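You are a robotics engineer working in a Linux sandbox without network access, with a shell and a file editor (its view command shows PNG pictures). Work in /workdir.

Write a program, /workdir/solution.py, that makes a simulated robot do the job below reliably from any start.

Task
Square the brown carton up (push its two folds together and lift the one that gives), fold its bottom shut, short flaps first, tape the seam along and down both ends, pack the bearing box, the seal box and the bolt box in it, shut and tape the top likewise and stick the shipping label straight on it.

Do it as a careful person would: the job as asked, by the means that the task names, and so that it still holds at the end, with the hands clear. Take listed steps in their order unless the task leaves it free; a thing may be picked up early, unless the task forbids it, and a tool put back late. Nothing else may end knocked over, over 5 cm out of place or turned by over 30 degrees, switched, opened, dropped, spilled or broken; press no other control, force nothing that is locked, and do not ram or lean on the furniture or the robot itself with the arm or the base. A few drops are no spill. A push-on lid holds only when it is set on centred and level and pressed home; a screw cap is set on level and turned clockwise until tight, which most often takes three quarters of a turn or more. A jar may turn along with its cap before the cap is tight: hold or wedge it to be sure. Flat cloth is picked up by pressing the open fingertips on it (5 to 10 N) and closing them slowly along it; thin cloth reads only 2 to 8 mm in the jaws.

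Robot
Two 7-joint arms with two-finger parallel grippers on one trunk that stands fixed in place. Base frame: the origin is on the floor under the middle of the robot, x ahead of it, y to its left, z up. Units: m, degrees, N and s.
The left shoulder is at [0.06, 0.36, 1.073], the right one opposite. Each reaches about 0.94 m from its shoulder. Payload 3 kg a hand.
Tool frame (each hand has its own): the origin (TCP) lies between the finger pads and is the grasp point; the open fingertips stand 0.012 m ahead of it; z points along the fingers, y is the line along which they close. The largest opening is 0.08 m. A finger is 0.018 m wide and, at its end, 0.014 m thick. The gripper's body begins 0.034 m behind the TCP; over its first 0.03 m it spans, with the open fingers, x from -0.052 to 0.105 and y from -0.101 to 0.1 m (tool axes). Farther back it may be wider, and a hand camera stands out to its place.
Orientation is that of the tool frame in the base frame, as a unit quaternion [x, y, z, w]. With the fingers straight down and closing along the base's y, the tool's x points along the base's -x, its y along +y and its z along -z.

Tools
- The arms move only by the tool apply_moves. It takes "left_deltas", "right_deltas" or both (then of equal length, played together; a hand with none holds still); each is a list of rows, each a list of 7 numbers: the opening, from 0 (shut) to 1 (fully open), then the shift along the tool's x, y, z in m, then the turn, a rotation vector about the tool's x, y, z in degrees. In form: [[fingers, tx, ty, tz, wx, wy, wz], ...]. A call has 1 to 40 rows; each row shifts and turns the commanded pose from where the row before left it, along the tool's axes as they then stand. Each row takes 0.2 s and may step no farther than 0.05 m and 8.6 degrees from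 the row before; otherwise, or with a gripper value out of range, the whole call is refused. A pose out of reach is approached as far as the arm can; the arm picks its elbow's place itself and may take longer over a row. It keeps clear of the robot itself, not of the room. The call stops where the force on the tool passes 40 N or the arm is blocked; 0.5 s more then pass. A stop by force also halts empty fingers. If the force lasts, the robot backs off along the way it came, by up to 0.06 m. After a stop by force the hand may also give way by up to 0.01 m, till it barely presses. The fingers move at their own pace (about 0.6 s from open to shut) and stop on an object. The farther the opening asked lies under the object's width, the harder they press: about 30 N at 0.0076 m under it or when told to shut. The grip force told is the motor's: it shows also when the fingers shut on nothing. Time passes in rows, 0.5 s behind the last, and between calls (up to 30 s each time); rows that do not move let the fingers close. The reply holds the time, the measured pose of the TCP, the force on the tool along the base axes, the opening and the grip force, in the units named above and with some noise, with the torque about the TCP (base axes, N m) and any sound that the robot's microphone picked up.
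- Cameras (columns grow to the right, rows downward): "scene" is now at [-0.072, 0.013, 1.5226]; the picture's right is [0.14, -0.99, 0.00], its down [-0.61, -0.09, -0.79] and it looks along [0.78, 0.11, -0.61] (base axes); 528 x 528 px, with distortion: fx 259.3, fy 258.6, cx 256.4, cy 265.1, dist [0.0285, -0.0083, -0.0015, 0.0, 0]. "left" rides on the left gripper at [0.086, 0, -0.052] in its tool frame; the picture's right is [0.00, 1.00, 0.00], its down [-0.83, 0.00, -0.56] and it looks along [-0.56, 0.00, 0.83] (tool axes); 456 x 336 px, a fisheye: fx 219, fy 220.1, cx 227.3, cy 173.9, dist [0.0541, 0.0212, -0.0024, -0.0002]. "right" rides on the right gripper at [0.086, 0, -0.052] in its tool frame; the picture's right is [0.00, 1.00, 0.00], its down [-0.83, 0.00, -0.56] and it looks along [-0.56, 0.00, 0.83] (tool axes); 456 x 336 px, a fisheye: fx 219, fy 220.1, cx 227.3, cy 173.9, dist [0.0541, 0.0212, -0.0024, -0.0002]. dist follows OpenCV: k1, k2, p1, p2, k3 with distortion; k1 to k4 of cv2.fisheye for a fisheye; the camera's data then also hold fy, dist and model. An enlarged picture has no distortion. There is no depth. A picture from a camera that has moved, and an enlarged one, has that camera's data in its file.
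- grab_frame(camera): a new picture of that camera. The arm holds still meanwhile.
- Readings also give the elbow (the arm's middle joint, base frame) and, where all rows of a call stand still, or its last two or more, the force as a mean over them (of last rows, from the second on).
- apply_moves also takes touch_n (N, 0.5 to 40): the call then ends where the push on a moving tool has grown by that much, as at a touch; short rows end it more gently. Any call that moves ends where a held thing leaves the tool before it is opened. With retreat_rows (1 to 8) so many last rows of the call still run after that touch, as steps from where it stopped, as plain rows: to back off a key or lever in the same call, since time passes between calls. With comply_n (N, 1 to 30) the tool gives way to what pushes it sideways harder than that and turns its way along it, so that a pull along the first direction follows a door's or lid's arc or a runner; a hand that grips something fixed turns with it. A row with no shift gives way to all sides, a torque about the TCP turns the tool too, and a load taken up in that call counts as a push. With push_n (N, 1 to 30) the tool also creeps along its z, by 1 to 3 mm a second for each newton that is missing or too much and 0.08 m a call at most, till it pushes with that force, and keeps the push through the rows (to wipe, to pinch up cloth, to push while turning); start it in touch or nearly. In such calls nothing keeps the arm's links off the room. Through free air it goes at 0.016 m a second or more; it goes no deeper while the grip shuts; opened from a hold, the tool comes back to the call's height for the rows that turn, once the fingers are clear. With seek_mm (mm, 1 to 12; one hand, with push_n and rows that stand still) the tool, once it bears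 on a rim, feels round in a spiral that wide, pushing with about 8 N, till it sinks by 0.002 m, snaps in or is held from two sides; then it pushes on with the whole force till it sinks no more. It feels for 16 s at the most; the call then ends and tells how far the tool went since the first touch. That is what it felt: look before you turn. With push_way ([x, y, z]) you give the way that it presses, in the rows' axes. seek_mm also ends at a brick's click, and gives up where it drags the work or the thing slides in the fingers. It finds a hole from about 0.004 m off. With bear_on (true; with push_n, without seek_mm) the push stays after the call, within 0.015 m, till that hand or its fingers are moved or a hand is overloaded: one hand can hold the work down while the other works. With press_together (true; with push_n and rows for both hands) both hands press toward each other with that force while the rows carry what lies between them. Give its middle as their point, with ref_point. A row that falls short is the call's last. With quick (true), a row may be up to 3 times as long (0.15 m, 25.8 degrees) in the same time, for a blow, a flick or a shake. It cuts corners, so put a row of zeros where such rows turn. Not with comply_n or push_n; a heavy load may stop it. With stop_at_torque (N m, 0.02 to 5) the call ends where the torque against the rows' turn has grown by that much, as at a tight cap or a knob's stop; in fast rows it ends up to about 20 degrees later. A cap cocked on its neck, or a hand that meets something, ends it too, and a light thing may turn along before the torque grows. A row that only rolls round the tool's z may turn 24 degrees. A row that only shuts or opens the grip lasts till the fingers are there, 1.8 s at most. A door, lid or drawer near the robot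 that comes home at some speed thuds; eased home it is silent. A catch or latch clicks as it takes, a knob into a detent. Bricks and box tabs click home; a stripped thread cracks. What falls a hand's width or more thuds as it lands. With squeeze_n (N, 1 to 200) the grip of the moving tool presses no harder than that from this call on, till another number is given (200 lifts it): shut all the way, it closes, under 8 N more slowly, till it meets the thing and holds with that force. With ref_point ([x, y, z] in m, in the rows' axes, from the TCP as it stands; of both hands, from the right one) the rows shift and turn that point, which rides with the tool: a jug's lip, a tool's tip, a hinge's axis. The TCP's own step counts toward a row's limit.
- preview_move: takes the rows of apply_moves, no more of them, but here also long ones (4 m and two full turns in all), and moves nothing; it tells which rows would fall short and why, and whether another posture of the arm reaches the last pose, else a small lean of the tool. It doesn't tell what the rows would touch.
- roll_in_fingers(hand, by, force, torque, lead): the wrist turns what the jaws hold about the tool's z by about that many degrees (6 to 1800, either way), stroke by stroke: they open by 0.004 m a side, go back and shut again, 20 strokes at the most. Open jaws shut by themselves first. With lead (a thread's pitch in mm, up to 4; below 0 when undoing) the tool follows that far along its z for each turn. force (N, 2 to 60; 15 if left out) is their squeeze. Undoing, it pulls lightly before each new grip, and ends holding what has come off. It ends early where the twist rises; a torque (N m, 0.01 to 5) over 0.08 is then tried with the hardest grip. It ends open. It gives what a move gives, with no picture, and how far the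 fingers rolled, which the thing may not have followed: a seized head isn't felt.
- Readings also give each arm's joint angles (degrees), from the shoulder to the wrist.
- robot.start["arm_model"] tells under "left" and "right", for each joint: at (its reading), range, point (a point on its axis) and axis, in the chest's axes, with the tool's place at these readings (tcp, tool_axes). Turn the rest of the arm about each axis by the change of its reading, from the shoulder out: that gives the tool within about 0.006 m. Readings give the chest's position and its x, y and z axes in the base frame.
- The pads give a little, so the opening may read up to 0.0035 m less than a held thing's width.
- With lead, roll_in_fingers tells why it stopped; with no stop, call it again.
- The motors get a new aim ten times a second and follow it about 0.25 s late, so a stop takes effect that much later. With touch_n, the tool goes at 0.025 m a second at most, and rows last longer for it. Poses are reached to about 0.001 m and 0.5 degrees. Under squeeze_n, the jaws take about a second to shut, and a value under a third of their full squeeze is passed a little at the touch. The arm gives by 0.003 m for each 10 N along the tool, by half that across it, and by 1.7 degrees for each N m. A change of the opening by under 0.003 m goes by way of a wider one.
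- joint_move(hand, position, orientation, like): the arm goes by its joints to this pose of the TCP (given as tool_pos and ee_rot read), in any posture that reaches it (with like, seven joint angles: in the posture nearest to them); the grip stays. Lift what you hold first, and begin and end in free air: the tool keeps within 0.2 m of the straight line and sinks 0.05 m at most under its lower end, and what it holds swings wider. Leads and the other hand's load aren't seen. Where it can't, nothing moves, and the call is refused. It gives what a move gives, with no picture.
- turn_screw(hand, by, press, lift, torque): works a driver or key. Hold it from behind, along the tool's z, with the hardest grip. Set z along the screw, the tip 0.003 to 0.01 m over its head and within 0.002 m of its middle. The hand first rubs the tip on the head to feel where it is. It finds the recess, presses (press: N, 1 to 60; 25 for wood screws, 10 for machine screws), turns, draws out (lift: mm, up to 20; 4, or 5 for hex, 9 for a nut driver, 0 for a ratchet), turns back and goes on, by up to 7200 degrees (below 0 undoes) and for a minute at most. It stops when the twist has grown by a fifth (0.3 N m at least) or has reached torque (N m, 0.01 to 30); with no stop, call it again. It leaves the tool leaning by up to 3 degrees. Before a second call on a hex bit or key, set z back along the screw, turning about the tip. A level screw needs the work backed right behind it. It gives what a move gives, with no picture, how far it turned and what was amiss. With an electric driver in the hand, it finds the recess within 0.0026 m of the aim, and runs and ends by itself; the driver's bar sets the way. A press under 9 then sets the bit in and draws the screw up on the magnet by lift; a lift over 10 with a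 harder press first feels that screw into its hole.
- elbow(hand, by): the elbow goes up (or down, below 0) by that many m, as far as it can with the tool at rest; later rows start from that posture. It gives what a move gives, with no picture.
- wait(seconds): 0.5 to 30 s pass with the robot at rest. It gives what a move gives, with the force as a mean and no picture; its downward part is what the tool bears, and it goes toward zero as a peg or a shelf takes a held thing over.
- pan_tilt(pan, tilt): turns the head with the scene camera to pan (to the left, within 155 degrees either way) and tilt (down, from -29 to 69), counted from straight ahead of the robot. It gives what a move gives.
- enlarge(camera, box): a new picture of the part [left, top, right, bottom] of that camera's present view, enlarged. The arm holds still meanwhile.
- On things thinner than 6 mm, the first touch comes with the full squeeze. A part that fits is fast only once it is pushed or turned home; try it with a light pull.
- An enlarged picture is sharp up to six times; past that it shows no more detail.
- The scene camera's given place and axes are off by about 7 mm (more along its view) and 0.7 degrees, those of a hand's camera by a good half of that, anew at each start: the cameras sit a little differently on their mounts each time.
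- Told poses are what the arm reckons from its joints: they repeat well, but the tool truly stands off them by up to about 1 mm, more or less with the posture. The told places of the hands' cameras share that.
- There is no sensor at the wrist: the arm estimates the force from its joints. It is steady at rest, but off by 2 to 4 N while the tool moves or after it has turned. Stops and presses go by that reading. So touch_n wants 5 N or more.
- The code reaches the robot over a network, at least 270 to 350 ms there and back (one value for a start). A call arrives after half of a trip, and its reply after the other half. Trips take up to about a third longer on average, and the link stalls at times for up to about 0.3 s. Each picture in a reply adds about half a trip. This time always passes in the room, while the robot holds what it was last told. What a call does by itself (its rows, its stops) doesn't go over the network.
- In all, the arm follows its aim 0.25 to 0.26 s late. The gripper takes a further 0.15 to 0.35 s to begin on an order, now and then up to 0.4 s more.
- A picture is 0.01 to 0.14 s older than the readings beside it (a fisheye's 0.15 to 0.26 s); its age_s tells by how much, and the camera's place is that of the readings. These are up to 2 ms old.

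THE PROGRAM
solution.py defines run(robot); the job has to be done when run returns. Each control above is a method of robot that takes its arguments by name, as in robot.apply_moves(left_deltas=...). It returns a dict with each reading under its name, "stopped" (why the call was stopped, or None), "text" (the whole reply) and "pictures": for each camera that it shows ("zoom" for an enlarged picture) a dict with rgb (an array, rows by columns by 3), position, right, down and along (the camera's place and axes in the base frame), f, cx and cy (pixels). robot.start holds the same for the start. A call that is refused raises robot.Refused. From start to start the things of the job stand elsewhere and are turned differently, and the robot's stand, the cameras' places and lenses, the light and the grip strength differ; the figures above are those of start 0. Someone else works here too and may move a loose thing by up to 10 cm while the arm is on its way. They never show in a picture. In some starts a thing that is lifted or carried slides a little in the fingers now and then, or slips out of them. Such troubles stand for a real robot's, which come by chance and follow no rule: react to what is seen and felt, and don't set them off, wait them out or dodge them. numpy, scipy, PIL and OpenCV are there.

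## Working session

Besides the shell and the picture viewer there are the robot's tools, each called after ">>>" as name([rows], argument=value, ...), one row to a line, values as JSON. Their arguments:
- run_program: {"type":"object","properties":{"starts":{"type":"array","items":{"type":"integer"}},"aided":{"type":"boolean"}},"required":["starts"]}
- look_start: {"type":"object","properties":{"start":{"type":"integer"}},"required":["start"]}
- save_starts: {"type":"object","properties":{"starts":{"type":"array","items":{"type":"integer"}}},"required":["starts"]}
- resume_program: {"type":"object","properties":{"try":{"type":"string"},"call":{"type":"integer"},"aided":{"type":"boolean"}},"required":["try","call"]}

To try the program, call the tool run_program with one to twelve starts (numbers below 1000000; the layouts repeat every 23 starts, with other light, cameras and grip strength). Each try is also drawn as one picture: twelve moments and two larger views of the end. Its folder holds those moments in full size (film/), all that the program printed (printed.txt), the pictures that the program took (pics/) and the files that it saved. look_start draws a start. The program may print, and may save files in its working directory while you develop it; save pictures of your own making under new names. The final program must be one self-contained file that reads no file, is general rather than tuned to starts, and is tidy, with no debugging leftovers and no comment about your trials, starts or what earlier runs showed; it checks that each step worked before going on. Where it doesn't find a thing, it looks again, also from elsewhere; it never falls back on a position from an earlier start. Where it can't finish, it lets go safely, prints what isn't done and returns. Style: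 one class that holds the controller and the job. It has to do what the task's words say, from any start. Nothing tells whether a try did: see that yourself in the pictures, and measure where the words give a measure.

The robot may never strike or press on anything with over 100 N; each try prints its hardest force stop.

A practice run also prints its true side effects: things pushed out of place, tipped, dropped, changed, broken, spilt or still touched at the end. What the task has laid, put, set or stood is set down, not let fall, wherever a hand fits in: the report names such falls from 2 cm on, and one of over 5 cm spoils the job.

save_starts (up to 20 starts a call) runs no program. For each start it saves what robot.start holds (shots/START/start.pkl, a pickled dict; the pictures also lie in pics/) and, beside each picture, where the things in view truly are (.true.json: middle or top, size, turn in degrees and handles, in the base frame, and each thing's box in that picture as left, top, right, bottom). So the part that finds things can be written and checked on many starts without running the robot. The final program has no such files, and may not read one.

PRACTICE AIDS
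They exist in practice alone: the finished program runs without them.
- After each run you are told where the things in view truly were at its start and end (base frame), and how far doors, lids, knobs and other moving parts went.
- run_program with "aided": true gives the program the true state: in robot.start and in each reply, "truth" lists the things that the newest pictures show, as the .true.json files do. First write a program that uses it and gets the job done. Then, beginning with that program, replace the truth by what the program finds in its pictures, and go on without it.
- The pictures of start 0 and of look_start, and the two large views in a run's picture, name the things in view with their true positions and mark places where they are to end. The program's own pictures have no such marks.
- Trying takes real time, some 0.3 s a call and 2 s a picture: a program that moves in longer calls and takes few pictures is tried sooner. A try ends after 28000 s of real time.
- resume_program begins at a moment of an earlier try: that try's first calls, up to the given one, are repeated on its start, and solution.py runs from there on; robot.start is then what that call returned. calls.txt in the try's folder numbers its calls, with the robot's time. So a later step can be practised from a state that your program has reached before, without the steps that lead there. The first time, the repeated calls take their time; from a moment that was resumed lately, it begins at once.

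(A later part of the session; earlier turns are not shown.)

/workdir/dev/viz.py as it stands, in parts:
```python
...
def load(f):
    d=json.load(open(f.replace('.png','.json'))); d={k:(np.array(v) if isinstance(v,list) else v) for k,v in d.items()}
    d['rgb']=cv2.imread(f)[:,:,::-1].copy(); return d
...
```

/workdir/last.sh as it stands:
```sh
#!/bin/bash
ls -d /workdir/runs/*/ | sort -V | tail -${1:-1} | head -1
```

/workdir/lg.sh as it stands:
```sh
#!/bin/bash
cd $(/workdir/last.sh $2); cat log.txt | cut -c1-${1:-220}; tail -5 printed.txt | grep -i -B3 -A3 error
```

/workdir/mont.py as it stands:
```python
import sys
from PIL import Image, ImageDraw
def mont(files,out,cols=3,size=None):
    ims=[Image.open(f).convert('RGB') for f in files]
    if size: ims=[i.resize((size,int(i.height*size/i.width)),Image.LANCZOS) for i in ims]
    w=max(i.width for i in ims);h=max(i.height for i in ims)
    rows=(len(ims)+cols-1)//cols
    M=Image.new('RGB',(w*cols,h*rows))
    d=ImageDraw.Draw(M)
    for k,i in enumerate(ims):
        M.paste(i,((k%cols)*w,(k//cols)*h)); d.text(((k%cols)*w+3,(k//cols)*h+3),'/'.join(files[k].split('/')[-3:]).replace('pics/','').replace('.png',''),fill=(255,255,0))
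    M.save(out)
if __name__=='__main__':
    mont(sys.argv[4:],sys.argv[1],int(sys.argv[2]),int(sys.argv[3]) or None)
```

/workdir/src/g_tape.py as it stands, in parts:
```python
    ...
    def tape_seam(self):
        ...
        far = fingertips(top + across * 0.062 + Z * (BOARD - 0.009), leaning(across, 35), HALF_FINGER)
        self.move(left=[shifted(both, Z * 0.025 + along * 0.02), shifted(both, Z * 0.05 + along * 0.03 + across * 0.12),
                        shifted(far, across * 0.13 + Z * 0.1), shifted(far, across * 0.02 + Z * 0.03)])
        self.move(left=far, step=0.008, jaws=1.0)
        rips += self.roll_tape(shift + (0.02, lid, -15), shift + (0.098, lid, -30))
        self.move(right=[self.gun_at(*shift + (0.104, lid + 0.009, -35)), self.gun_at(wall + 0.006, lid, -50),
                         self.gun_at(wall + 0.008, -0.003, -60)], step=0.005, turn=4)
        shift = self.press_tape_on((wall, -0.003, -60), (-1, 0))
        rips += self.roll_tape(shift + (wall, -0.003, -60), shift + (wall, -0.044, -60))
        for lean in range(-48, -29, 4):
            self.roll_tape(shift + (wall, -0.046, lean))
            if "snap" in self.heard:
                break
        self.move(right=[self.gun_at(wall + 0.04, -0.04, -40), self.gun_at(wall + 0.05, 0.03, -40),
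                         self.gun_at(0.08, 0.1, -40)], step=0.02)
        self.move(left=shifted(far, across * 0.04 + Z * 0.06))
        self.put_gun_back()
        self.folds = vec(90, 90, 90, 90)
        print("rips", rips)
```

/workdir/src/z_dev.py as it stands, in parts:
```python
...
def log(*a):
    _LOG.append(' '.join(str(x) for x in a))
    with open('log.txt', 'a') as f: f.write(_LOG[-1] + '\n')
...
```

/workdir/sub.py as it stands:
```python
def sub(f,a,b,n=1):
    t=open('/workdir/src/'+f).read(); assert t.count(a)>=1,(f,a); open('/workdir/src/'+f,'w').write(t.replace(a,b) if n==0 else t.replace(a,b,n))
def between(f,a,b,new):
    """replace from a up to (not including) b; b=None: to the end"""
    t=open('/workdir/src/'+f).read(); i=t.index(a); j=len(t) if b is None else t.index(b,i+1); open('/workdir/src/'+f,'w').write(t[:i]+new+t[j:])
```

>>> resume_program(try="056_start9", call=166, aided=true)

```text
start 9: the program ran to its end; ended at 1023 s after 269 calls; force stops 0; side effects: none; picture: runs/057_start9/film.png
truly, at the start (base frame, m): bearing box middle [0.65, 0.34, 0.752], turned -93.0 degrees; brown carton inside top [0.685, 0.06, 0.818], turned -90.0 degrees; seal box middle [0.66, 0.24, 0.75], turned -86.0 degrees; bolt box middle [0.91, 0.175, 0.757], turned -93.0 degrees; shipping label middle [0.815, 0.335, 0.815], turned -90.0 degrees; brown carton back bottom flap middle [0.641, -0.09, 0.751], turned to 0.0 degrees (shut 90.0, open 0.0); brown carton right bottom flap middle [0.645, -0.12, 0.744], turned to -0.0 degrees (shut 90.0, open 0.0); brown carton front bottom flap middle [0.641, 0.06, 0.742], turned to 0.0 degrees (shut 90.0, open 0.0); brown carton left bottom flap middle [0.645, 0.09, 0.748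], turned to 0.0 degrees (shut 90.0, open 0.0); brown carton back wall middle [0.73, -0.09, 0.751], turned to 178.0 degrees (shut 90.0, open 0.0); brown carton left wall middle [0.73, 0.09, 0.748], turned to 2.0 degrees (shut 90.0, open 0.0); brown carton back top flap middle [0.819, -0.09, 0.751], turned to 0.0 degrees (shut 90.0, open 0.0); brown carton front top flap middle [0.819, 0.06, 0.742], turned to 0.0 degrees (shut 90.0, open 0.0); brown carton left top flap middle [0.815, 0.09, 0.748], turned to 0.0 degrees (shut 90.0, open 0.0); blue tape gun middle [0.754, -0.356, 0.769], turned 10.0 degrees
truly, at the end (base frame, m): brown carton middle [0.629, -0.131, 0.793], turned 154.0 degrees; shipping label middle [0.674, -0.03, 0.845], turned -115.0 degrees; brown carton right top flap middle [0.598, -0.03, 0.839], turned to 89.8 degrees (shut 90.0, open 0.0); brown carton front top flap middle [0.645, -0.097, 0.843], turned to 90.1 degrees (shut 90.0, open 0.0); brown carton back top flap middle [0.673, -0.025, 0.843], turned to 90.1 degrees (shut 90.0, open 0.0); brown carton right wall middle [0.563, -0.014, 0.792], turned to 87.5 degrees (shut 90.0, open 0.0); brown carton left top flap middle [0.72, -0.092, 0.839], turned to 89.8 degrees (shut 90.0, open 0.0); brown carton back wall middle [0.69, 0.01, 0.792], turned to 92.5 degrees (shut 90.0, open 0.0); brown carton left wall middle [0.755, -0.107, 0.792], turned to 87.5 degrees (shut 90.0, open 0.0); brown carton front bottom flap middle [0.645, -0.097, 0.742], turned to 89.9 degrees (shut 90.0, open 0.0); blue tape gun middle [0.755, -0.355, 0.769], turned 10.0 degrees
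truly, parts that move: brown carton back bottom flap turns from 90 (shut) to 0 (open) degrees: 0 at the start, -0.2 to 90.3 on the way, 90 at the end; brown carton right bottom flap turns from 90 (shut) to 0 (open) degrees: -0 at the start, -0 to 110.2 on the way, 89.7 at the end; brown carton front bottom flap turns from 90 (shut) to 0 (open) degrees: 0 at the start, -0.1 to 90.4 on the way, 89.9 at the end; brown carton left bottom flap turns from 90 (shut) to 0 (open) degrees: 0 at the start, 0 to 108.8 on the way, 89.7 at the end; brown carton back wall turns from 90 (shut) to 0 (open) degrees: 178 at the start, 45 to 178 on the way, 92.5 at the end; brown carton left wall turns from 90 (shut) to 0 (open) degrees: 2 at the start, 2 to 135 on the way, 87.5 at the end; brown carton back top flap turns from 90 (shut) to 0 (open) degrees: 0 at the start, -78.2 to 90.3 on the way, 90.1 at the end; brown carton front top flap turns from 90 (shut) to 0 (open) degrees: 0 at the start, -78.6 to 90.4 on the way, 90.1 at the end
rips 13
```

```bash
cd /workdir; ./lg.sh 200 | grep -E "^==|FAIL|TEXT|stand |PEEK|plan" | grep -v "heard: rip" | cut -c1-190; cat $(./last.sh)/printed.txt | head
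```

```text
== 8 spreading the top flaps t=417.1
    stand [ 0.6585 -0.06    0.    ] 88.8542371618249 z [0.843 0.742 0.843 0.742] shear 87.5 folds [ 0.9 -0.2  0.1  0. ]
    stand [ 0.659 -0.061  0.   ] 0.0 z [0.843 0.742 0.843] shear 87.5 folds [ 0.4 -0.2  0.1  0. ]
    stand [ 0.659  -0.0615  0.    ] -1.1457628381751022 z [0.843 0.742 0.843] shear 87.5 folds [  0.4  -0.2 -36.5 -36.6]
    stand [ 0.6475 -0.0525  0.    ] 90.0 z [0.843 0.742 0.843 0.742] shear 87.5 folds [  0.2  -0.2 -36.4 -36.5]
== 9 packing the bearing box t=502.5
    stand [ 0.647 -0.053  0.   ] 90.0 z [0.843 0.742 0.843 0.742] shear 87.5 folds [-38.5 -38.3 -36.4 -36.5]
    plan left [-47  30  64 111 -56  73 -52] margin 15 cpu 0.3
== 10 packing the seal box t=540.0
    stand [ 0.647 -0.053  0.   ] 90.0 z [0.843 0.742 0.843 0.742] shear 87.5 folds [-38.5 -38.2 -36.4 -36.5]
    plan left [  9  22  10 103 -30  69 -54] margin 25 cpu 0.3
== 11 packing the bolt box t=575.7
    stand [ 0.647 -0.053  0.   ] 90.0 z [0.843 0.742 0.843 0.742] shear 87.5 folds [-38.5 -38.2 -36.4 -36.5]
    plan left [  -6   64   35   55  -42   41 -164] margin 17 cpu 0.1
    plan left [ -9  61  53  54 -59  88 -67] margin 21 cpu 0.2
== 12 raising the top flaps t=633.8
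    stand [ 0.647 -0.053  0.   ] 90.0 z [0.843 0.742 0.843 0.742] shear 87.5 folds [-38.5 -38.2 -36.4 -36.5]
== 13 folding the short top flaps t=654.3
    stand [ 0.647 -0.053  0.   ] 90.0 z [0.843 0.742 0.843 0.742] shear 87.5 folds [-14.2 -16.  -36.4 -36.5]
    stand [ 0.6593 -0.0611  0.    ] 0.5729386976834737 z [0.843 0.742 0.843] shear 87.5 folds [-14.7 -16.1 -36.4 -36.5]
== 14 folding the long top flaps t=713.4
    stand [ 0.66  -0.062  0.   ] 2.2906100426385243 z [0.843 0.742 0.843] shear 87.5 folds [-14.7 -16.1  63.7  63.5]
    stand [ 0.6595 -0.0595  0.    ] 64.46256560936368 z [0.843 0.742 0.843 0.742] shear 87.5 folds [-14.7 -16.1  63.6  63.4]
== 15 taping the top t=785.8
    stand [ 0.6595 -0.0605  0.    ] 64.46256560936368 z [0.843 0.742 0.843 0.742] shear 87.5 folds [90.  90.  89.7 89.7]
    plan right [-23  27  25  96 -13  60  -4] margin 19 cpu 0.4
      TEXT ['heard: snap, rip']
      TEXT ['heard: snap']
== 16 sticking the label on t=929.5
    stand [ 0.6595 -0.0625  0.    ] 64.46256560936368 z [0.843 0.742 0.843 0.742] shear 87.5 folds [90.2 90.2 89.9 89.9]
    plan left [-21  23  16 114 -99   0   1] margin 24 cpu 0.2
    plan left [ 57  33 -52 115 102  11  13] margin 11 cpu 0.2
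    PEEK hang [0.688, -0.037, 0.938] -115.0 55 [0.892, 0.983] spot (array([ 0.726 , -0.0555,  0.8471]), -25.53743439063632)
    PEEK laid [0.679, -0.033, 0.86] -115.0 4 [0.845, 0.875] spot (array([ 0.726 , -0.0555,  0.8471]), -25.53743439063632)
    PEEK opened [0.678, -0.032, 0.858] -115.0 1 [0.845, 0.872] spot (array([ 0.726 , -0.0555,  0.8471]), -25.53743439063632)
    PEEK off [0.673, -0.03, 0.845] -115.0 0 [0.845, 0.846] spot (array([ 0.726 , -0.0555,  0.8471]), -25.53743439063632)
    stand [ 0.6601 -0.0614  0.    ] 64.46256560936368 z [0.843 0.742 0.843] shear 87.5 folds [90.1 90.1 89.8 89.8]
    PEEK end [0.674, -0.03, 0.845] -115.0 0 [0.845, 0.845] spot (array([ 0.7266, -0.0544,  0.8471]), -25.53743439063632)
== 17 end t=1020.6
rips 13
```

```bash
cd /workdir; d=$(./last.sh); ls $d | grep peek; python3 mont.py /tmp/m.png 3 480 $d/peek_*; ./lg.sh 150 | sed -n '/== 15/,/== 16/p' | grep -E "TEXT|tape_seam|press_tape" | cut -c1-110
```

```text
peek_0967.0_hang.png
peek_0977.4_laid.png
peek_0987.5_opened.png
peek_0991.3_off.png
peek_1020.6_end.png
  tape_seam:693        t817 | r [ 906 -179  917] e[-0.5 -0.2  1. ] F[-6 -1 -2] o22 w87.5[90.0,90.0,89.7,89.7]
  press_tape_on:679    t819 | r [ 897 -175  916] e[-0.3 -0.6  0.1] F[-7 -1 -6] o22 w87.5[90.0,90.0,89.7,89.7]
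  press_tape_on:679    t820 | r [ 896 -174  917] e[ 0.  -0.4  0.3] F[-5 -2 -4] o22 w87.5[90.0,90.0,89.7,89.7]
  press_tape_on:679    t821 | r [ 894 -173  917] e[ 0.  -0.2  0.4] F[-7  0 -4] o22 w87.5[90.0,90.0,89.7,89.7]
  press_tape_on:679    t822 | r [ 893 -172  916] e[-0.1 -0.1  0.1] F[-6  1 -4] o22 w87.5[90.0,90.0,89.7,89.7]
  press_tape_on:679    t823 | r [ 892 -172  917] e[ 0.1 -0.4  0.9] F[-4 -2 -5] o22 w87.5[90.0,90.0,89.7,89.7]
      TEXT ['heard: rip']
  press_tape_on:679    t824 | r [ 891 -172  917] e[ 1.1 -0.7  0.5] F[-4 -3 -4] o22 w87.5[90.0,90.0,89.7,89.7]
      TEXT ['heard: rip, rip']
  tape_seam:695        t829 | r [ 889 -171  952] e[ 0.9 -1.5  0. ] F[-2 -1 -6] o22 w87.5[90.0,90.0,89.7,89.7]
  tape_seam:696        t840 | r [ 749 -104 1045] e[-0.6  0.1  0.5] F[-8 -1 -1] o22 w87.5[90.0,90.0,89.7,89.7]
  press_tape_on:679    t841 | r [ 749 -104 1043] e[-0.5 -0.1  0.7] F[-6 -1 -1] o22 w87.5[90.0,90.0,89.7,89.7]
  press_tape_on:679    t842 | r [ 749 -104 1041] e[-0.8  0.   0.3] F[-7  0 -1] o22 w87.5[90.0,90.0,89.7,89.7]
  press_tape_on:679    t843 | r [ 749 -104 1040] e[-0.7 -0.2  0.3] F[-6  0  0] o22 w87.5[90.0,90.0,89.7,89.7]
  press_tape_on:679    t844 | r [ 750 -103 1038] e[0.5 0.3 0.5] F[-8 -2 -1] o22 w87.5[90.0,90.0,89.7,89.7]
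  press_tape_on:679    t845 | r [ 750 -104 1036] e[ 0.1 -0.  -0.1] F[-9  2  0] o22 w87.5[90.0,90.0,89.7,89.7]
  press_tape_on:679    t847 | r [ 750 -104 1036] e[-0.   0.2  1.1] F[-7 -1  3] o22 w87.5[90.1,90.1,89.8,89.8]
      TEXT ['heard: rip']
  press_tape_on:679    t848 | r [ 749 -103 1036] e[-0.4  0.3  2.3] F[-6 -2  6] o22 w87.5[90.3,90.3,90.0,90.0]
      TEXT ['heard: rip, rip, rip, rip']
  tape_seam:699        t856 | r [ 690  -74 1032] e[0.6 0.2 4.2] F[-5 -1 12] o22 w87.5[90.3,90.3,90.0,90.0]
  tape_seam:701        t861 | l [695  13 883] e[ 0.2 -0.1  0.2] F[-3  6  5] o36 w87.5[90.3,90.3,90.0,90.0]
  tape_seam:703        t862 | l [688  -1 860] e[2.2 3.9 6.5] F[-5 16 21] o80 w87.5[90.3,90.3,90.0,90.0]
      TEXT ['heard: rip']
      TEXT ['heard: rip, rip, rip']
      TEXT ['heard: rip']
  tape_seam:704        t884 | r [ 518    7 1023] e[-0.   0.1  2.3] F[-6 -2  8] o22 w87.5[90.3,90.3,90.0,90.0]
  tape_seam:705        t891 | r [421  54 957] e[-0.8  0.3 -0. ] F[-5 -1  2] o22 w87.5[90.3,90.3,90.0,90.0]
  press_tape_on:679    t892 | r [424  52 957] e[-0.3 -0.1 -0. ] F[-7  0  2] o22 w87.5[90.3,90.3,90.0,90.0]
  press_tape_on:679    t893 | r [425  51 957] e[-0.7 -0.1  0.8] F[-7  0  2] o22 w87.5[90.3,90.3,90.0,90.0]
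  press_tape_on:679    t894 | r [427  51 956] e[-0.1  0.2 -0.2] F[-7  0  2] o22 w87.5[90.3,90.3,90.0,90.0]
  press_tape_on:679    t896 | r [428  50 956] e[-0.7  0.4 -0.2] F[-8  0  2] o22 w87.5[90.3,90.3,90.0,90.0]
  press_tape_on:679    t897 | r [428  50 957] e[-1.3  0.5  0.6] F[-9  1  3] o22 w87.5[90.3,90.3,90.0,90.0]
  press_tape_on:679    t898 | r [429  50 956] e[-1.7  1.2 -0.3] F[-10   1   1] o22 w87.5[90.3,90.3,90.0,90.0]
      TEXT ['heard: rip']
  press_tape_on:679    t899 | r [430  48 957] e[-2.1  0.4  0.2] F[-12   2   2] o22 w87.5[90.3,90.3,89.9,89.9]
      TEXT ['heard: rip, rip']
  tape_seam:708        t904 | r [432  48 916] e[-2.   0.7  0.3] F[-12   2   2] o22 w87.5[90.2,90.2,89.9,89.9]
      TEXT ['heard: snap, rip']
  tape_seam:710        t909 | r [458  36 939] e[-1.1  0.6  0.3] F[-10   1   0] o22 w87.5[90.2,90.2,89.9,89.9]
      TEXT ['heard: snap']
  tape_seam:713        t912 | r [ 508   11 1099] e[-0.3 -0.3  0.5] F[-8 -1  0] o22 w87.5[90.2,90.2,89.9,89.9]
  tape_seam:715        t913 | l [702  30 913] e[-0.8 -0.7  0.3] F[-4  7  4] o80 w87.5[90.2,90.2,89.9,89.9]
```

View /tmp/m.png

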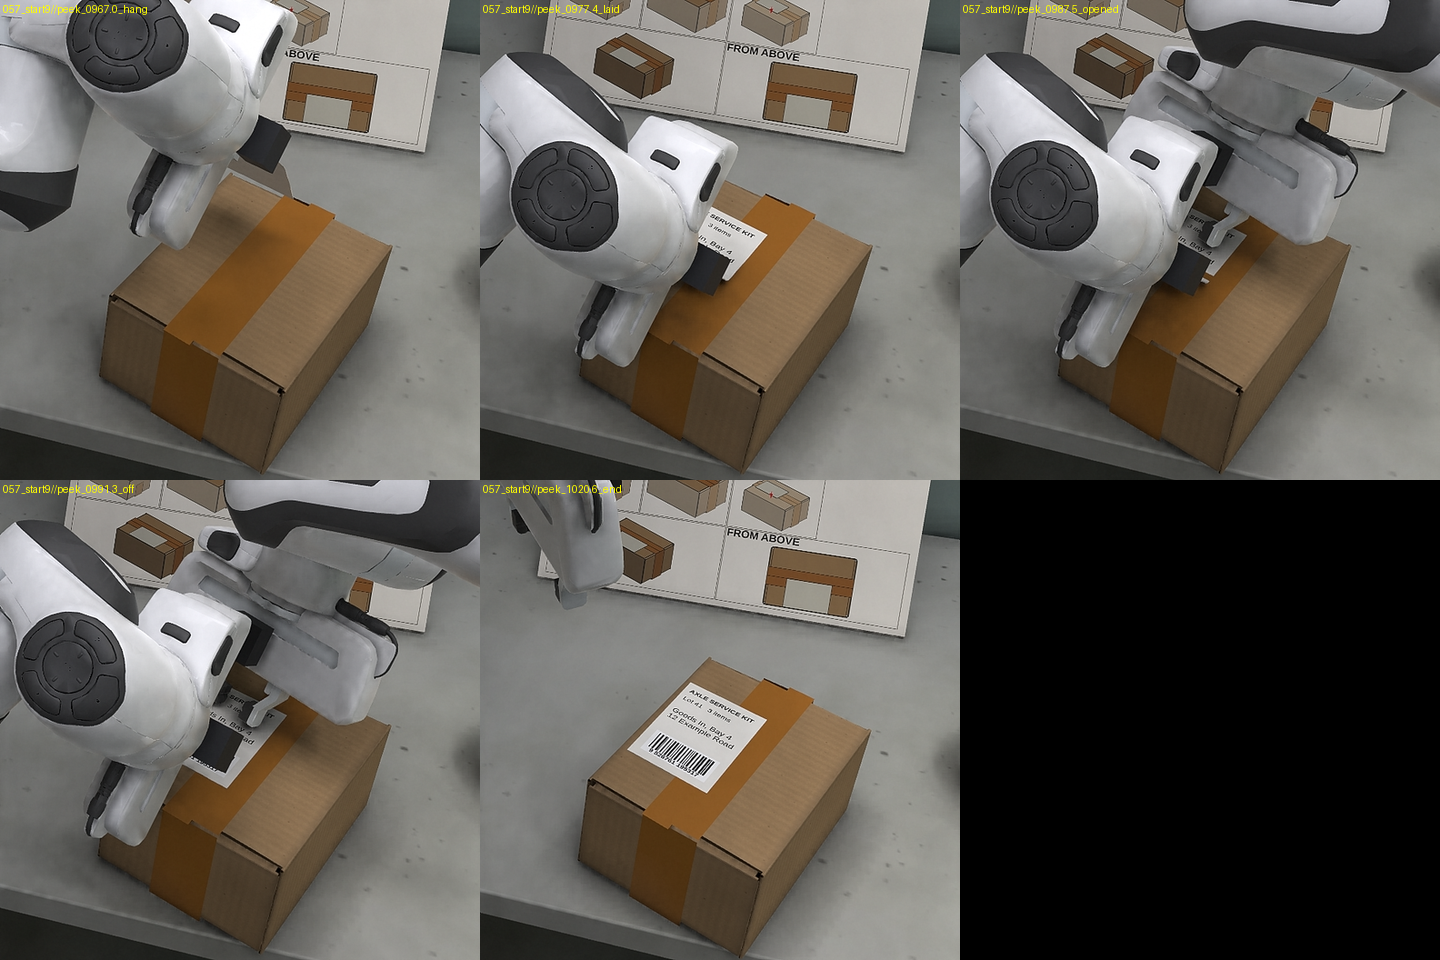

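```bash
cd /workdir; python3 - <<'E'
from sub import *
sub('g_tape.py','(wall, -0.044, -60)','(wall, -0.04, -60)')
sub('g_tape.py','(wall, -0.046, lean)','(wall, -0.04, lean)')
sub('g_tape.py','range(-48, -29, 4)','range(-52, -29, 3)')
E
./build.py; cat > res.sh <<'E'
#!/bin/bash
# res.sh N [pattern]: short account of the last N runs
for d in $(ls -d /workdir/runs/*/ | sort -V | tail -${1:-1}); do echo "#### $d"; grep -E "${2:-FAIL|TEXT|PEEK end|== 17}" $d/log.txt | grep -v -E "heard: (rip|snap)(, rip)*'\]" | cut -c1-${3:-200} | head -${4:-12}; grep -E "^==" $d/log.txt | tail -1; head -8 $d/printed.txt | tr '\n' ';' | cut -c1-400; echo; done
E
chmod +x res.sh
```

```text
(no output)
```

>>> run_program(starts=[0,1,2,3], aided=true)

```text
start 0: the program ran to its end; ended at 250 s after 106 calls; force stops 0; side effects: pk carton back bottom is still touched; pk carton front bottom is still touched; picture: runs/058_start0/film.png
truly, at the start (base frame, m): brown carton middle [0.674, 0.072, 0.742], turned -89.0 degrees; bearing box middle [0.608, 0.341, 0.752], turned -78.0 degrees; brown carton inside top [0.63, 0.071, 0.818], turned -89.0 degrees; seal box middle [0.603, 0.251, 0.75], turned -85.0 degrees; bolt box middle [0.924, 0.163, 0.757], turned -101.0 degrees; shipping label middle [0.768, 0.316, 0.815], turned -56.0 degrees; brown carton back bottom flap middle [0.589, -0.08, 0.751], turned to 0.0 degrees (shut 90.0, open 0.0); brown carton back wall middle [0.678, -0.078, 0.751], turned to 178.0 degrees (shut 90.0, open 0.0); brown carton front bottom flap middle [0.585, 0.07, 0.742], turned to 0.0 degrees (shut 90.0, open 0.0); brown carton left bottom flap middle [0.589, 0.1, 0.748], turned to 0.0 degrees (shut 90.0, open 0.0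); brown carton back top flap middle [0.766, -0.076, 0.751], turned to 0.0 degrees (shut 90.0, open 0.0); label feeder middle [0.79, 0.331, 0.777], turned -56.0 degrees; brown carton left wall middle [0.673, 0.102, 0.748], turned to 2.0 degrees (shut 90.0, open 0.0); brown carton front top flap middle [0.763, 0.074, 0.742], turned to 0.0 degrees (shut 90.0, open 0.0); brown carton left top flap middle [0.758, 0.104, 0.748], turned to 0.0 degrees (shut 90.0, open 0.0)
truly, at the end (base frame, m): brown carton middle [0.627, -0.134, 0.866], turned -25.0 degrees; bearing box middle [0.608, 0.341, 0.752], turned -78.0 degrees; brown carton inside top [0.659, -0.065, 0.911], turned -25.0 degrees; seal box middle [0.603, 0.251, 0.75], turned -85.0 degrees; bolt box middle [0.924, 0.163, 0.757], turned -101.0 degrees; shipping label middle [0.768, 0.316, 0.815], turned -56.0 degrees; brown carton left bottom flap middle [0.599, -0.038, 0.913], turned to 89.6 degrees (shut 90.0, open 0.0); brown carton left wall middle [0.565, -0.021, 0.866], turned to 87.5 degrees (shut 90.0, open 0.0); brown carton front bottom flap middle [0.643, -0.1, 0.919], turned to 87.7 degrees (shut 90.0, open 0.0); brown carton back bottom flap middle [0.681, -0.032, 0.919], turned to 87.4 degrees (shut 90.0, open 0.0); blue tape gun middle [0.844, -0.373, 0.769], turned 13.0 degrees; brown carton back wall middle [0.697, 0.002, 0.866], turned to 92.5 degrees (shut 90.0, open 0.0); brown carton left top flap middle [0.565, -0.021, 0.781], turned to 0.0 degrees (shut 90.0, open 0.0); brown carton front top flap middle [0.628, -0.132, 0.778], turned to 3.0 degrees (shut 90.0, open 0.0); brown carton right top flap middle [0.759, -0.111, 0.782], turned to -0.0 degrees (shut 90.0, open 0.0); label feeder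 middle [0.79, 0.331, 0.777], turned -56.0 degrees
truly, parts that move: brown carton back bottom flap turns from 90 (shut) to 0 (open) degrees: 0 at the start, -0.3 to 90.3 on the way, 87.4 at the end; brown carton back wall turns from 90 (shut) to 0 (open) degrees: 178 at the start, 45 to 178 on the way, 92.5 at the end; brown carton front bottom flap turns from 90 (shut) to 0 (open) degrees: 0 at the start, -0.2 to 90.4 on the way, 87.7 at the end; brown carton left bottom flap turns from 90 (shut) to 0 (open) degrees: 0 at the start, 0 to 108.4 on the way, 89.6 at the end; brown carton back top flap turns from 90 (shut) to 0 (open) degrees: 0 at the start, -0.7 to 2 on the way, 0.1 at the end; brown carton left wall turns from 90 (shut) to 0 (open) degrees: 2 at the start, 2 to 135 on the way, 87.5 at the end; brown carton front top flap turns from 90 (shut) to 0 (open) degrees: 0 at the start, 0 to 3.4 on the way, 3 at the end; brown carton left top flap turns from 90 (shut) to 0 (open) degrees: 0 at the start, 0 to 0 on the way, 0 at the end

start 1: the program ran to its end; ended at 1030 s after 441 calls; force stops 0; side effects: none; picture: runs/058_start1/film.png
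truly, at the start (base frame, m): brown carton middle [0.667, 0.076, 0.742], turned -89.0 degrees; bearing box middle [0.609, 0.339, 0.752], turned -65.0 degrees; brown carton inside top [0.622, 0.076, 0.818], turned -89.0 degrees; seal box middle [0.66, 0.25, 0.75], turned -120.0 degrees; bolt box middle [0.894, 0.222, 0.757], turned -91.0 degrees; shipping label middle [0.788, 0.394, 0.815], turned -128.0 degrees; brown carton back wall middle [0.669, -0.074, 0.751], turned to 178.0 degrees (shut 90.0, open 0.0); brown carton back bottom flap middle [0.581, -0.075, 0.751], turned to 0.0 degrees (shut 90.0, open 0.0); brown carton back top flap middle [0.758, -0.072, 0.751], turned to 0.0 degrees (shut 90.0, open 0.0); blue tape gun middle [0.802, -0.325, 0.769], turned 36.0 degrees; brown carton left bottom flap middle [0.582, 0.105, 0.748], turned to 0.0 degrees (shut 90.0, open 0.0); label feeder middle [0.809, 0.378, 0.777], turned -128.0 degrees; brown carton front bottom flap middle [0.578, 0.075, 0.742], turned to 0.0 degrees (shut 90.0, open 0.0); brown carton left wall middle [0.667, 0.106, 0.748], turned to 2.0 degrees (shut 90.0, open 0.0); brown carton front top flap middle [0.756, 0.078, 0.742], turned to 0.0 degrees (shut 90.0, open 0.0); brown carton left top flap middle [0.751, 0.108, 0.748], turned to 0.0 degrees (shut 90.0, open 0.0)
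truly, at the end (base frame, m): brown carton middle [0.63, -0.133, 0.793], turned 155.0 degrees; shipping label middle [0.673, -0.03, 0.845], turned -115.0 degrees; brown carton right top flap middle [0.598, -0.032, 0.839], turned to 89.8 degrees (shut 90.0, open 0.0); brown carton front top flap middle [0.646, -0.099, 0.843], turned to 90.1 degrees (shut 90.0, open 0.0); brown carton back top flap middle [0.673, -0.026, 0.843], turned to 90.1 degrees (shut 90.0, open 0.0); brown carton right wall middle [0.563, -0.017, 0.792], turned to 87.5 degrees (shut 90.0, open 0.0); brown carton left top flap middle [0.721, -0.093, 0.839], turned to 89.8 degrees (shut 90.0, open 0.0); brown carton back wall middle [0.689, 0.009, 0.792], turned to 92.5 degrees (shut 90.0, open 0.0); brown carton left wall middle [0.756, -0.107, 0.792], turned to 87.5 degrees (shut 90.0, open 0.0); brown carton front bottom flap middle [0.646, -0.099, 0.742], turned to 89.9 degrees (shut 90.0, open 0.0); blue tape gun middle [0.801, -0.325, 0.769], turned 36.0 degrees
truly, parts that move: brown carton back wall turns from 90 (shut) to 0 (open) degrees: 178 at the start, 45 to 178 on the way, 92.5 at the end; brown carton back bottom flap turns from 90 (shut) to 0 (open) degrees: 0 at the start, -0.3 to 90.3 on the way, 90 at the end; brown carton back top flap turns from 90 (shut) to 0 (open) degrees: 0 at the start, -78.2 to 90.3 on the way, 90.1 at the end; brown carton left bottom flap turns from 90 (shut) to 0 (open) degrees: 0 at the start, 0 to 110.6 on the way, 89.7 at the end; brown carton front bottom flap turns from 90 (shut) to 0 (open) degrees: 0 at the start, -0.1 to 90.4 on the way, 89.9 at the end; brown carton left wall turns from 90 (shut) to 0 (open) degrees: 2 at the start,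 2 to 135 on the way, 87.5 at the end; brown carton front top flap turns from 90 (shut) to 0 (open) degrees: 0 at the start, -77.8 to 90.4 on the way, 90.1 at the end; brown carton left top flap turns from 90 (shut) to 0 (open) degrees: 0 at the start, -74.5 to 106.7 on the way, 89.8 at the end
rips 14
rips 13

start 2: the program ran to its end; ended at 1011 s after 438 calls; force stops 0; side effects: none; picture: runs/058_start2/film.png
truly, at the start (base frame, m): bearing box middle [0.654, 0.356, 0.752], turned -101.0 degrees; brown carton inside top [0.698, 0.035, 0.818], turned -102.0 degrees; seal box middle [0.601, 0.225, 0.75], turned -121.0 degrees; bolt box middle [0.922, 0.173, 0.757], turned -86.0 degrees; shipping label middle [0.788, 0.367, 0.815], turned -62.0 degrees; brown carton back bottom flap middle [0.625, -0.103, 0.751], turned to 0.0 degrees (shut 90.0, open 0.0); brown carton right bottom flap middle [0.623, -0.133, 0.744], turned to -0.0 degrees (shut 90.0, open 0.0); brown carton back wall middle [0.712, -0.121, 0.751], turned to 178.0 degrees (shut 90.0, open 0.0); brown carton front bottom flap middle [0.655, 0.044, 0.742], turned to 0.0 degrees (shut 90.0, open 0.0); brown carton back top flap middle [0.799, -0.139, 0.751], turned to 0.0 degrees (shut 90.0, open 0.0); brown carton left bottom flap middle [0.665, 0.073, 0.748], turned to 0.0 degrees (shut 90.0, open 0.0); brown carton left wall middle [0.748, 0.056, 0.748], turned to 2.0 degrees (shut 90.0, open 0.0)
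truly, at the end (base frame, m): brown carton middle [0.628, -0.133, 0.793], turned 154.0 degrees; shipping label middle [0.676, -0.03, 0.845], turned -116.0 degrees; brown carton right top flap middle [0.597, -0.032, 0.839], turned to 89.7 degrees (shut 90.0, open 0.0); brown carton front top flap middle [0.645, -0.099, 0.843], turned to 90.0 degrees (shut 90.0, open 0.0); brown carton back top flap middle [0.673, -0.027, 0.843], turned to 90.0 degrees (shut 90.0, open 0.0); brown carton right wall middle [0.562, -0.017, 0.792], turned to 87.5 degrees (shut 90.0, open 0.0); brown carton left top flap middle [0.72, -0.094, 0.839], turned to 89.7 degrees (shut 90.0, open 0.0); brown carton back wall middle [0.689, 0.008, 0.792], turned to 92.5 degrees (shut 90.0, open 0.0); brown carton left wall middle [0.755, -0.109, 0.792], turned to 87.5 degrees (shut 90.0, open 0.0); brown carton front bottom flap middle [0.645, -0.099, 0.742], turned to 89.9 degrees (shut 90.0, open 0.0)
truly, parts that move: brown carton back bottom flap turns from 90 (shut) to 0 (open) degrees: 0 at the start, -0.1 to 90.3 on the way, 90 at the end; brown carton right bottom flap turns from 90 (shut) to 0 (open) degrees: -0 at the start, -0 to 109.5 on the way, 89.7 at the end; brown carton back wall turns from 90 (shut) to 0 (open) degrees: 178 at the start, 45 to 178 on the way, 92.5 at the end; brown carton front bottom flap turns from 90 (shut) to 0 (open) degrees: 0 at the start, -0.1 to 90.4 on the way, 89.9 at the end; brown carton back top flap turns from 90 (shut) to 0 (open) degrees: 0 at the start, -78.5 to 90.3 on the way, 90 at the end; brown carton left bottom flap turns from 90 (shut) to 0 (open) degrees: 0 at the start, 0 to 110 on the way, 89.7 at the end; brown carton left wall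 turns from 90 (shut) to 0 (open) degrees: 2 at the start, 2 to 135 on the way, 87.5 at the end; brown carton left top flap turns from 90 (shut) to 0 (open) degrees: 0 at the start, -74.5 to 106.9 on the way, 89.7 at the end
rips 14
rips 13

start 3: the program ran to its end; ended at 723 s after 304 calls; force stops 0; side effects: none; picture: runs/058_start3/film.png
truly, at the start (base frame, m): bearing box middle [0.669, 0.358, 0.752], turned -86.0 degrees; brown carton inside top [0.631, 0.051, 0.818], turned -98.0 degrees; seal box middle [0.623, 0.212, 0.75], turned -89.0 degrees; bolt box middle [0.901, 0.151, 0.757], turned -84.0 degrees; shipping label middle [0.76, 0.255, 0.815], turned -98.0 degrees; brown carton back bottom flap middle [0.568, -0.091, 0.751], turned to 0.0 degrees (shut 90.0, open 0.0); brown carton back wall middle [0.656, -0.103, 0.751], turned to 178.0 degrees (shut 90.0, open 0.0); brown carton front bottom flap middle [0.587, 0.057, 0.742], turned to 0.0 degrees (shut 90.0, open 0.0); brown carton left bottom flap middle [0.595, 0.086, 0.748], turned to 0.0 degrees (shut 90.0, open 0.0); brown carton back top flap middle [0.744, -0.115, 0.751], turned to 0.0 degrees (shut 90.0, open 0.0); brown carton left wall middle [0.679, 0.075, 0.748], turned to 2.0 degrees (shut 90.0, open 0.0); brown carton front top flap middle [0.764, 0.034, 0.742], turned to 0.0 degrees (shut 90.0, open 0.0); brown carton left top flap middle [0.764, 0.064, 0.748], turned to 0.0 degrees (shut 90.0, open 0.0); blue tape gun middle [0.781, -0.34, 0.769], turned 10.0 degrees
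truly, at the end (base frame, m): brown carton middle [0.651, -0.13, 0.792], turned 180.0 degrees; brown carton inside top [0.651, -0.053, 0.748], turned 180.0 degrees; seal box middle [0.647, -0.045, 0.777], turned 0.0 degrees; bolt box middle [0.815, 0.13, 0.757], turned -96.0 degrees; shipping label middle [0.76, 0.255, 0.815], turned -98.0 degrees; label feeder middle [0.786, 0.251, 0.777], turned -98.0 degrees; brown carton left top flap middle [0.777, -0.052, 0.87], turned to -37.1 degrees (shut 90.0, open 0.0); brown carton back top flap middle [0.644, 0.048, 0.873], turned to -38.5 degrees (shut 90.0, open 0.0); brown carton left wall middle [0.754, -0.053, 0.792], turned to 87.5 degrees (shut 90.0, open 0.0); brown carton back wall middle [0.644, 0.024, 0.792], turned to 92.5 degrees (shut 90.0, open 0.0); leaflet middle [1.075, 0.059, 0.873], turned -97.0 degrees; brown carton left bottom flap middle [0.716, -0.054, 0.745], turned to 89.7 degrees (shut 90.0, open 0.0); brown carton back bottom flap middle [0.644, -0.014, 0.742], turned to 90.0 degrees (shut 90.0, open 0.0); brown carton front top flap middle [0.651, -0.153, 0.873], turned to -38.6 degrees (shut 90.0, open 0.0); brown carton front bottom flap middle [0.651, -0.091, 0.742], turned to 90.0 degrees (shut 90.0, open 0.0); brown carton right bottom flap middle [0.579, -0.051, 0.745], turned to 89.7 degrees (shut 90.0, open 0.0)
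truly, parts that move: brown carton back bottom flap turns from 90 (shut) to 0 (open) degrees: 0 at the start, -0.1 to 90.3 on the way, 90 at the end; brown carton back wall turns from 90 (shut) to 0 (open) degrees: 178 at the start, 45 to 178 on the way, 92.5 at the end; brown carton front bottom flap turns from 90 (shut) to 0 (open) degrees: 0 at the start, -0.2 to 90.4 on the way, 90 at the end; brown carton left bottom flap turns from 90 (shut) to 0 (open) degrees: 0 at the start, 0 to 110.5 on the way, 89.7 at the end; brown carton back top flap turns from 90 (shut) to 0 (open) degrees: 0 at the start, -78.4 to 2.6 on the way, -38.5 at the end; brown carton left wall turns from 90 (shut) to 0 (open) degrees: 2 at the start, 2 to 135 on the way, 87.5 at the end; brown carton front top flap turns from 90 (shut) to 0 (open) degrees: 0 at the start, -78.5 to 3.3 on the way, -38.6 at the end; brown carton left top flap turns from 90 (shut) to 0 (open) degrees: 0 at the start, -75.8 to 0.1 on the way, -37.1 at the end
rips 10
```

```bash
cd /workdir; ./res.sh 4
```

```text
#### /workdir/runs/058_start0/
      TEXT ['stopped in row 1 (right hand): the held thing left the tool; the commanded pose is now the measured one']
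FAILED stopped in row 1 (right hand): the held thing left the tool; the commanded pose is now the measured one {'left': array([ 13,  24,  23, 116, -30,  25,  34]), 'right': array([-16,  56,  22,  66, 
== 6 taping the bottom t=227.3

#### /workdir/runs/058_start1/
    PEEK end [0.673, -0.03, 0.845] -115.0 0 [0.845, 0.845] spot (array([ 0.7266, -0.0551,  0.8471]), -24.775140568831915)
== 17 end t=1027.3
== 17 end t=1027.3
rips 14;rips 13;

#### /workdir/runs/058_start2/
    PEEK end [0.676, -0.03, 0.845] -116.0 0 [0.845, 0.845] spot (array([ 0.7256, -0.0564,  0.8471]), -25.53743439063632)
== 17 end t=1009.4
== 17 end t=1009.4
rips 14;rips 13;

#### /workdir/runs/058_start3/
FAILED the bolt box cannot be gripped {'left': array([  15,   57,    2,   49,   -1,   72, -179]), 'right': array([  0, -15,  -3, 133,   7,  59, -68])}
== 11 packing the bolt box t=589.4
rips 10;
```

```bash
cd /workdir; tail -12 runs/058_start0/log.txt | cut -c1-170; echo; sed -n '/== 11/,$p' runs/058_start3/log.txt | grep -E "boxes|plan" | cut -c1-330 | sed -E "s/.*'bolt': /bolt /" | head -30; sed -n '/== 6/,/== 7/p' runs/058_start3/log.txt | grep -E "TEXT|tape_seam|gun" | cut -c1-110
```

```text
    stand [ 0.662 -0.065  0.   ] 65.22485943116808 z [0.816 0.917 0.816 0.917] shear 87.5 folds [90.2 90.2 89.9 89.9]
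  look_at:1026         jm right [ 5 26 -6 86  3 81 -2]
    gun [[0.765, -0.39, 0.769]] 1.0 0
    plan right [-17  49  26  60 -20  75   5] margin 16 cpu 0.2
  take_gun:651         jm right [-16  49  24  60 -19  74   4]
  take_gun:652         t241 | r [ 825 -389  829] e[0.  0.1 0.2] F[1 2 0] o64 w87.5[90.3,90.3,90.0,90.0]
  take_gun:653         t242 | r [ 826 -389  769] e[0.7 0.3 0.4] F[ 2  3 -1] o64 w87.5[90.3,90.3,90.0,90.0]
  take_gun:654         t245 | r [ 825 -388  769] e[0.2 0.6 0.1] F[0 3 1] o22 w87.5[90.3,90.3,90.0,90.0]
  take_gun:656         t248 | r [ 825 -389  869] e[ 0.  -0.1 -0.2] F[1 2 0] o0 w87.5[90.3,90.3,90.0,90.0]
      TEXT ['stopped in row 1 (right hand): the held thing left the tool; the commanded pose is now the measured one']
  take_gun:657         t249 | r [ 825 -390  869] e[0. 0. 0.] F[2 1 1] o0 w87.5[87.7,87.3,89.6,89.6]
FAILED stopped in row 1 (right hand): the held thing left the tool; the commanded pose is now the measured one {'left': array([ 13,  24,  23, 116, -30,  25,  34]), 'right

bolt ([0.901, 0.151, 0.757], -84.0, 0)} feeder [0.786, 0.251, 0.777]
    plan left [ -15   78   71   52  -81   54 -156] margin 5 cpu 0.2
bolt ([0.861, 0.131, 0.757], -95.0, 0)} feeder [0.786, 0.251, 0.777]
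    plan left [  -4   67   47   47  -47   65 -166] margin 16 cpu 0.2
bolt ([0.816, 0.13, 0.757], -97.0, 0)} feeder [0.786, 0.251, 0.777]
    plan left [   3   61   31   46  -28   76 -171] margin 20 cpu 0.2
bolt ([0.841, 0.129, 0.757], -96.0, 0)} feeder [0.786, 0.251, 0.777]
    plan left [  -1   61   36   51  -34   66 -169] margin 21 cpu 0.2
bolt ([0.817, 0.134, 0.757], -96.0, 0)} feeder [0.786, 0.251, 0.777]
    plan left [   6   58   20   49  -17   73 -174] margin 25 cpu 0.1
bolt ([0.794, 0.117, 0.757], -97.0, 0)} feeder [0.786, 0.251, 0.777]
    plan left [  17   53    0   56    0   71 -180] margin 24 cpu 0.2
    gun [[0.692, -0.372, 0.769]] 10.0 0
  take_gun:651         jm right [-27  34  33  88 -20  64   2]
  take_gun:652         t237 | r [ 751 -361  828] e[-0.1  0.2 -0.6] F[2 0 1] o64 w87.4[90.3,90.3,90.0,90.0]
  take_gun:653         t238 | r [ 751 -361  769] e[0.2 0.2 0.4] F[1 0 3] o64 w87.4[90.3,90.3,90.0,90.0]
  take_gun:654         t240 | r [ 751 -362  769] e[-0.3 -0.1  0. ] F[2 1 3] o22 w87.4[90.3,90.3,90.0,90.0]
  take_gun:656         t243 | r [ 751 -362  869] e[-0.4 -0.2 -0.1] F[ 0  0 -5] o22 w87.4[90.3,90.3,90.0,90.0]
  take_gun:657         t251 | r [ 740 -240 1080] e[-0.2  0.4 -0.1] F[ 0  1 -7] o22 w87.4[90.3,90.3,90.0,90.0]
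    gun in hand: handle [ 0.0601  0.0002 -0.0016] centre [-0.034   0.0173 -0.0011]
  tape_seam:693        t254 | r [ 909 -181  990] e[ 0.4 -0.   0.8] F[ 0  2 -6] o22 w87.4[90.3,90.3,90.0,90.0]
      TEXT ['heard: rip']
      TEXT ['heard: rip']
  tape_seam:695        t266 | r [ 892 -174 1024] e[ 0.6 -1.2 -0.8] F[ 3  1 -7] o22 w87.4[90.3,90.3,90.0,90.0]
  tape_seam:696        t276 | r [ 752 -108 1117] e[ 0.1 -0.3 -0.1] F[ 0  0 -6] o22 w87.4[90.3,90.3,90.0,90.0]
      TEXT ['heard: rip']
      TEXT ['heard: rip, rip, rip, rip']
  tape_seam:699        t291 | r [ 691  -79 1106] e[0.  0.1 3.4] F[2 0 5] o22 w87.4[90.3,90.3,90.0,90.0]
  tape_seam:701        t297 | l [695   8 956] e[-0.5 -0.4  0. ] F[-4 -3  0] o36 w87.4[90.3,90.3,90.0,90.0]
      TEXT ['heard: rip']
  tape_seam:703        t298 | l [688  -8 935] e[1.1 1.6 8.7] F[-8  4 18] o80 w87.4[90.3,90.3,90.0,90.0]
      TEXT ['heard: rip']
      TEXT ['heard: rip, rip']
      TEXT ['heard: rip, rip']
  tape_seam:704        t320 | r [ 519    2 1097] e[-0.1  0.1  1.5] F[1 0 3] o22 w87.4[90.3,90.3,90.0,90.0]
  tape_seam:705        t327 | r [ 422   46 1030] e[ 0.3 -0.2  0.1] F[-1  1 -5] o22 w87.4[90.3,90.3,90.0,90.0]
      TEXT ['heard: rip']
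  tape_seam:708        t342 | r [437  40 992] e[-0.3  0.3 -0.2] F[-5  2 -2] o23 w87.4[90.2,90.2,89.9,89.9]
  tape_seam:710        t346 | r [ 453   32 1011] e[0.  0.3 0.5] F[-2  2 -3] o23 w87.4[90.2,90.2,89.9,89.9]
  tape_seam:710        t348 | r [ 459   29 1016] e[-0.4 -0.3  0.2] F[-1  1 -4] o23 w87.4[90.2,90.2,89.9,89.9]
  tape_seam:710        t349 | r [ 467   26 1022] e[0.2 0.1 0.4] F[-2  2 -4] o23 w87.4[90.2,90.2,89.9,89.9]
  tape_seam:710        t351 | r [ 473   22 1027] e[-0.3 -0.2 -0.1] F[-1  3 -6] o23 w87.4[90.2,90.2,89.9,89.9]
      TEXT ['heard: snap']
  tape_seam:710        t353 | r [ 480   19 1032] e[-0.8  0.3  0.2] F[-4  4 -5] o23 w87.4[90.2,90.2,89.9,89.9]
  tape_seam:713        t357 | r [ 509    6 1171] e[ 0.   0.3 -0.4] F[-2  4 -5] o23 w87.4[90.2,90.2,89.9,89.9]
  tape_seam:715        t358 | l [704  27 986] e[-0.2 -0.1 -0. ] F[-4 -2  1] o80 w87.4[90.2,90.2,89.9,89.9]
  put_gun_back:664     t369 | r [ 751 -362  789] e[-0.  -0.1  0.4] F[ 1 -1 -2] o22 w87.4[90.2,90.2,89.9,89.9]
  put_gun_back:665     t371 | r [ 751 -362  772] e[ 0.4 -0.2  0.8] F[2 0 1] o22 w87.4[90.2,90.2,89.9,89.9]
  put_gun_back:666     t372 | r [ 752 -362  771] e[ 0.7 -0.2 -0.1] F[2 0 2] o56 w87.4[90.2,90.2,89.9,89.9]
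  put_gun_back:667     t374 | r [ 751 -362  968] e[-0.5 -0.1 -0.7] F[2 1 1] o56 w87.4[90.2,90.2,89.9,89.9]
```

```bash
cd /workdir; ls runs/058_start3/ | grep see | tr '\n' ' '; python3 - <<'E'
import pickle,glob,cv2,numpy as np
for d in sorted(glob.glob('runs/05[678]_*')):
    for f in sorted(glob.glob(d+'/see_*held.pkl')): s=pickle.load(open(f,'rb'))['state']; print(f,s['right_grip_force'],s['right_opening'])
fs=sorted(glob.glob('runs/058_start3/see_*stand.pkl'))[4:8]; T=[]
for f in fs:
    p=pickle.load(open(f,'rb'))['pics']; T.append(np.vstack([p[h]['rgb'][:260] for h in('left','right')]))
cv2.imwrite('/tmp/m.png',np.hstack(T)[...,::-1])
E
```

```text
see_000_flat.pkl see_001_flat.pkl see_002_lying.pkl see_003_lying.pkl see_004_stand.pkl see_005_stand.pkl see_006_stand.pkl see_007_stand.pkl see_008_gun.pkl see_009_held.pkl see_010_stand.pkl see_011_stand.pkl see_012_stand.pkl see_013_stand.pkl see_014_stand.pkl see_015_stand.pkl see_016_boxes.pkl see_017_stand.pkl see_018_boxes.pkl see_019_stand.pkl see_020_boxes.pkl see_021_boxes.pkl see_022_boxes.pkl see_023_boxes.pkl see_024_boxes.pkl see_025_boxes.pkl see_026_fail.pkl runs/056_start9/see_009_held.pkl 26.7 0.022
runs/057_start9/see_029_held.pkl 26.8 0.022
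runs/058_start1/see_009_held.pkl 45.0 0.0218
runs/058_start1/see_029_held.pkl 45.0 0.0218
runs/058_start2/see_009_held.pkl 28.8 0.0219
runs/058_start2/see_029_held.pkl 28.9 0.0219
runs/058_start3/see_009_held.pkl 22.3 0.022
```

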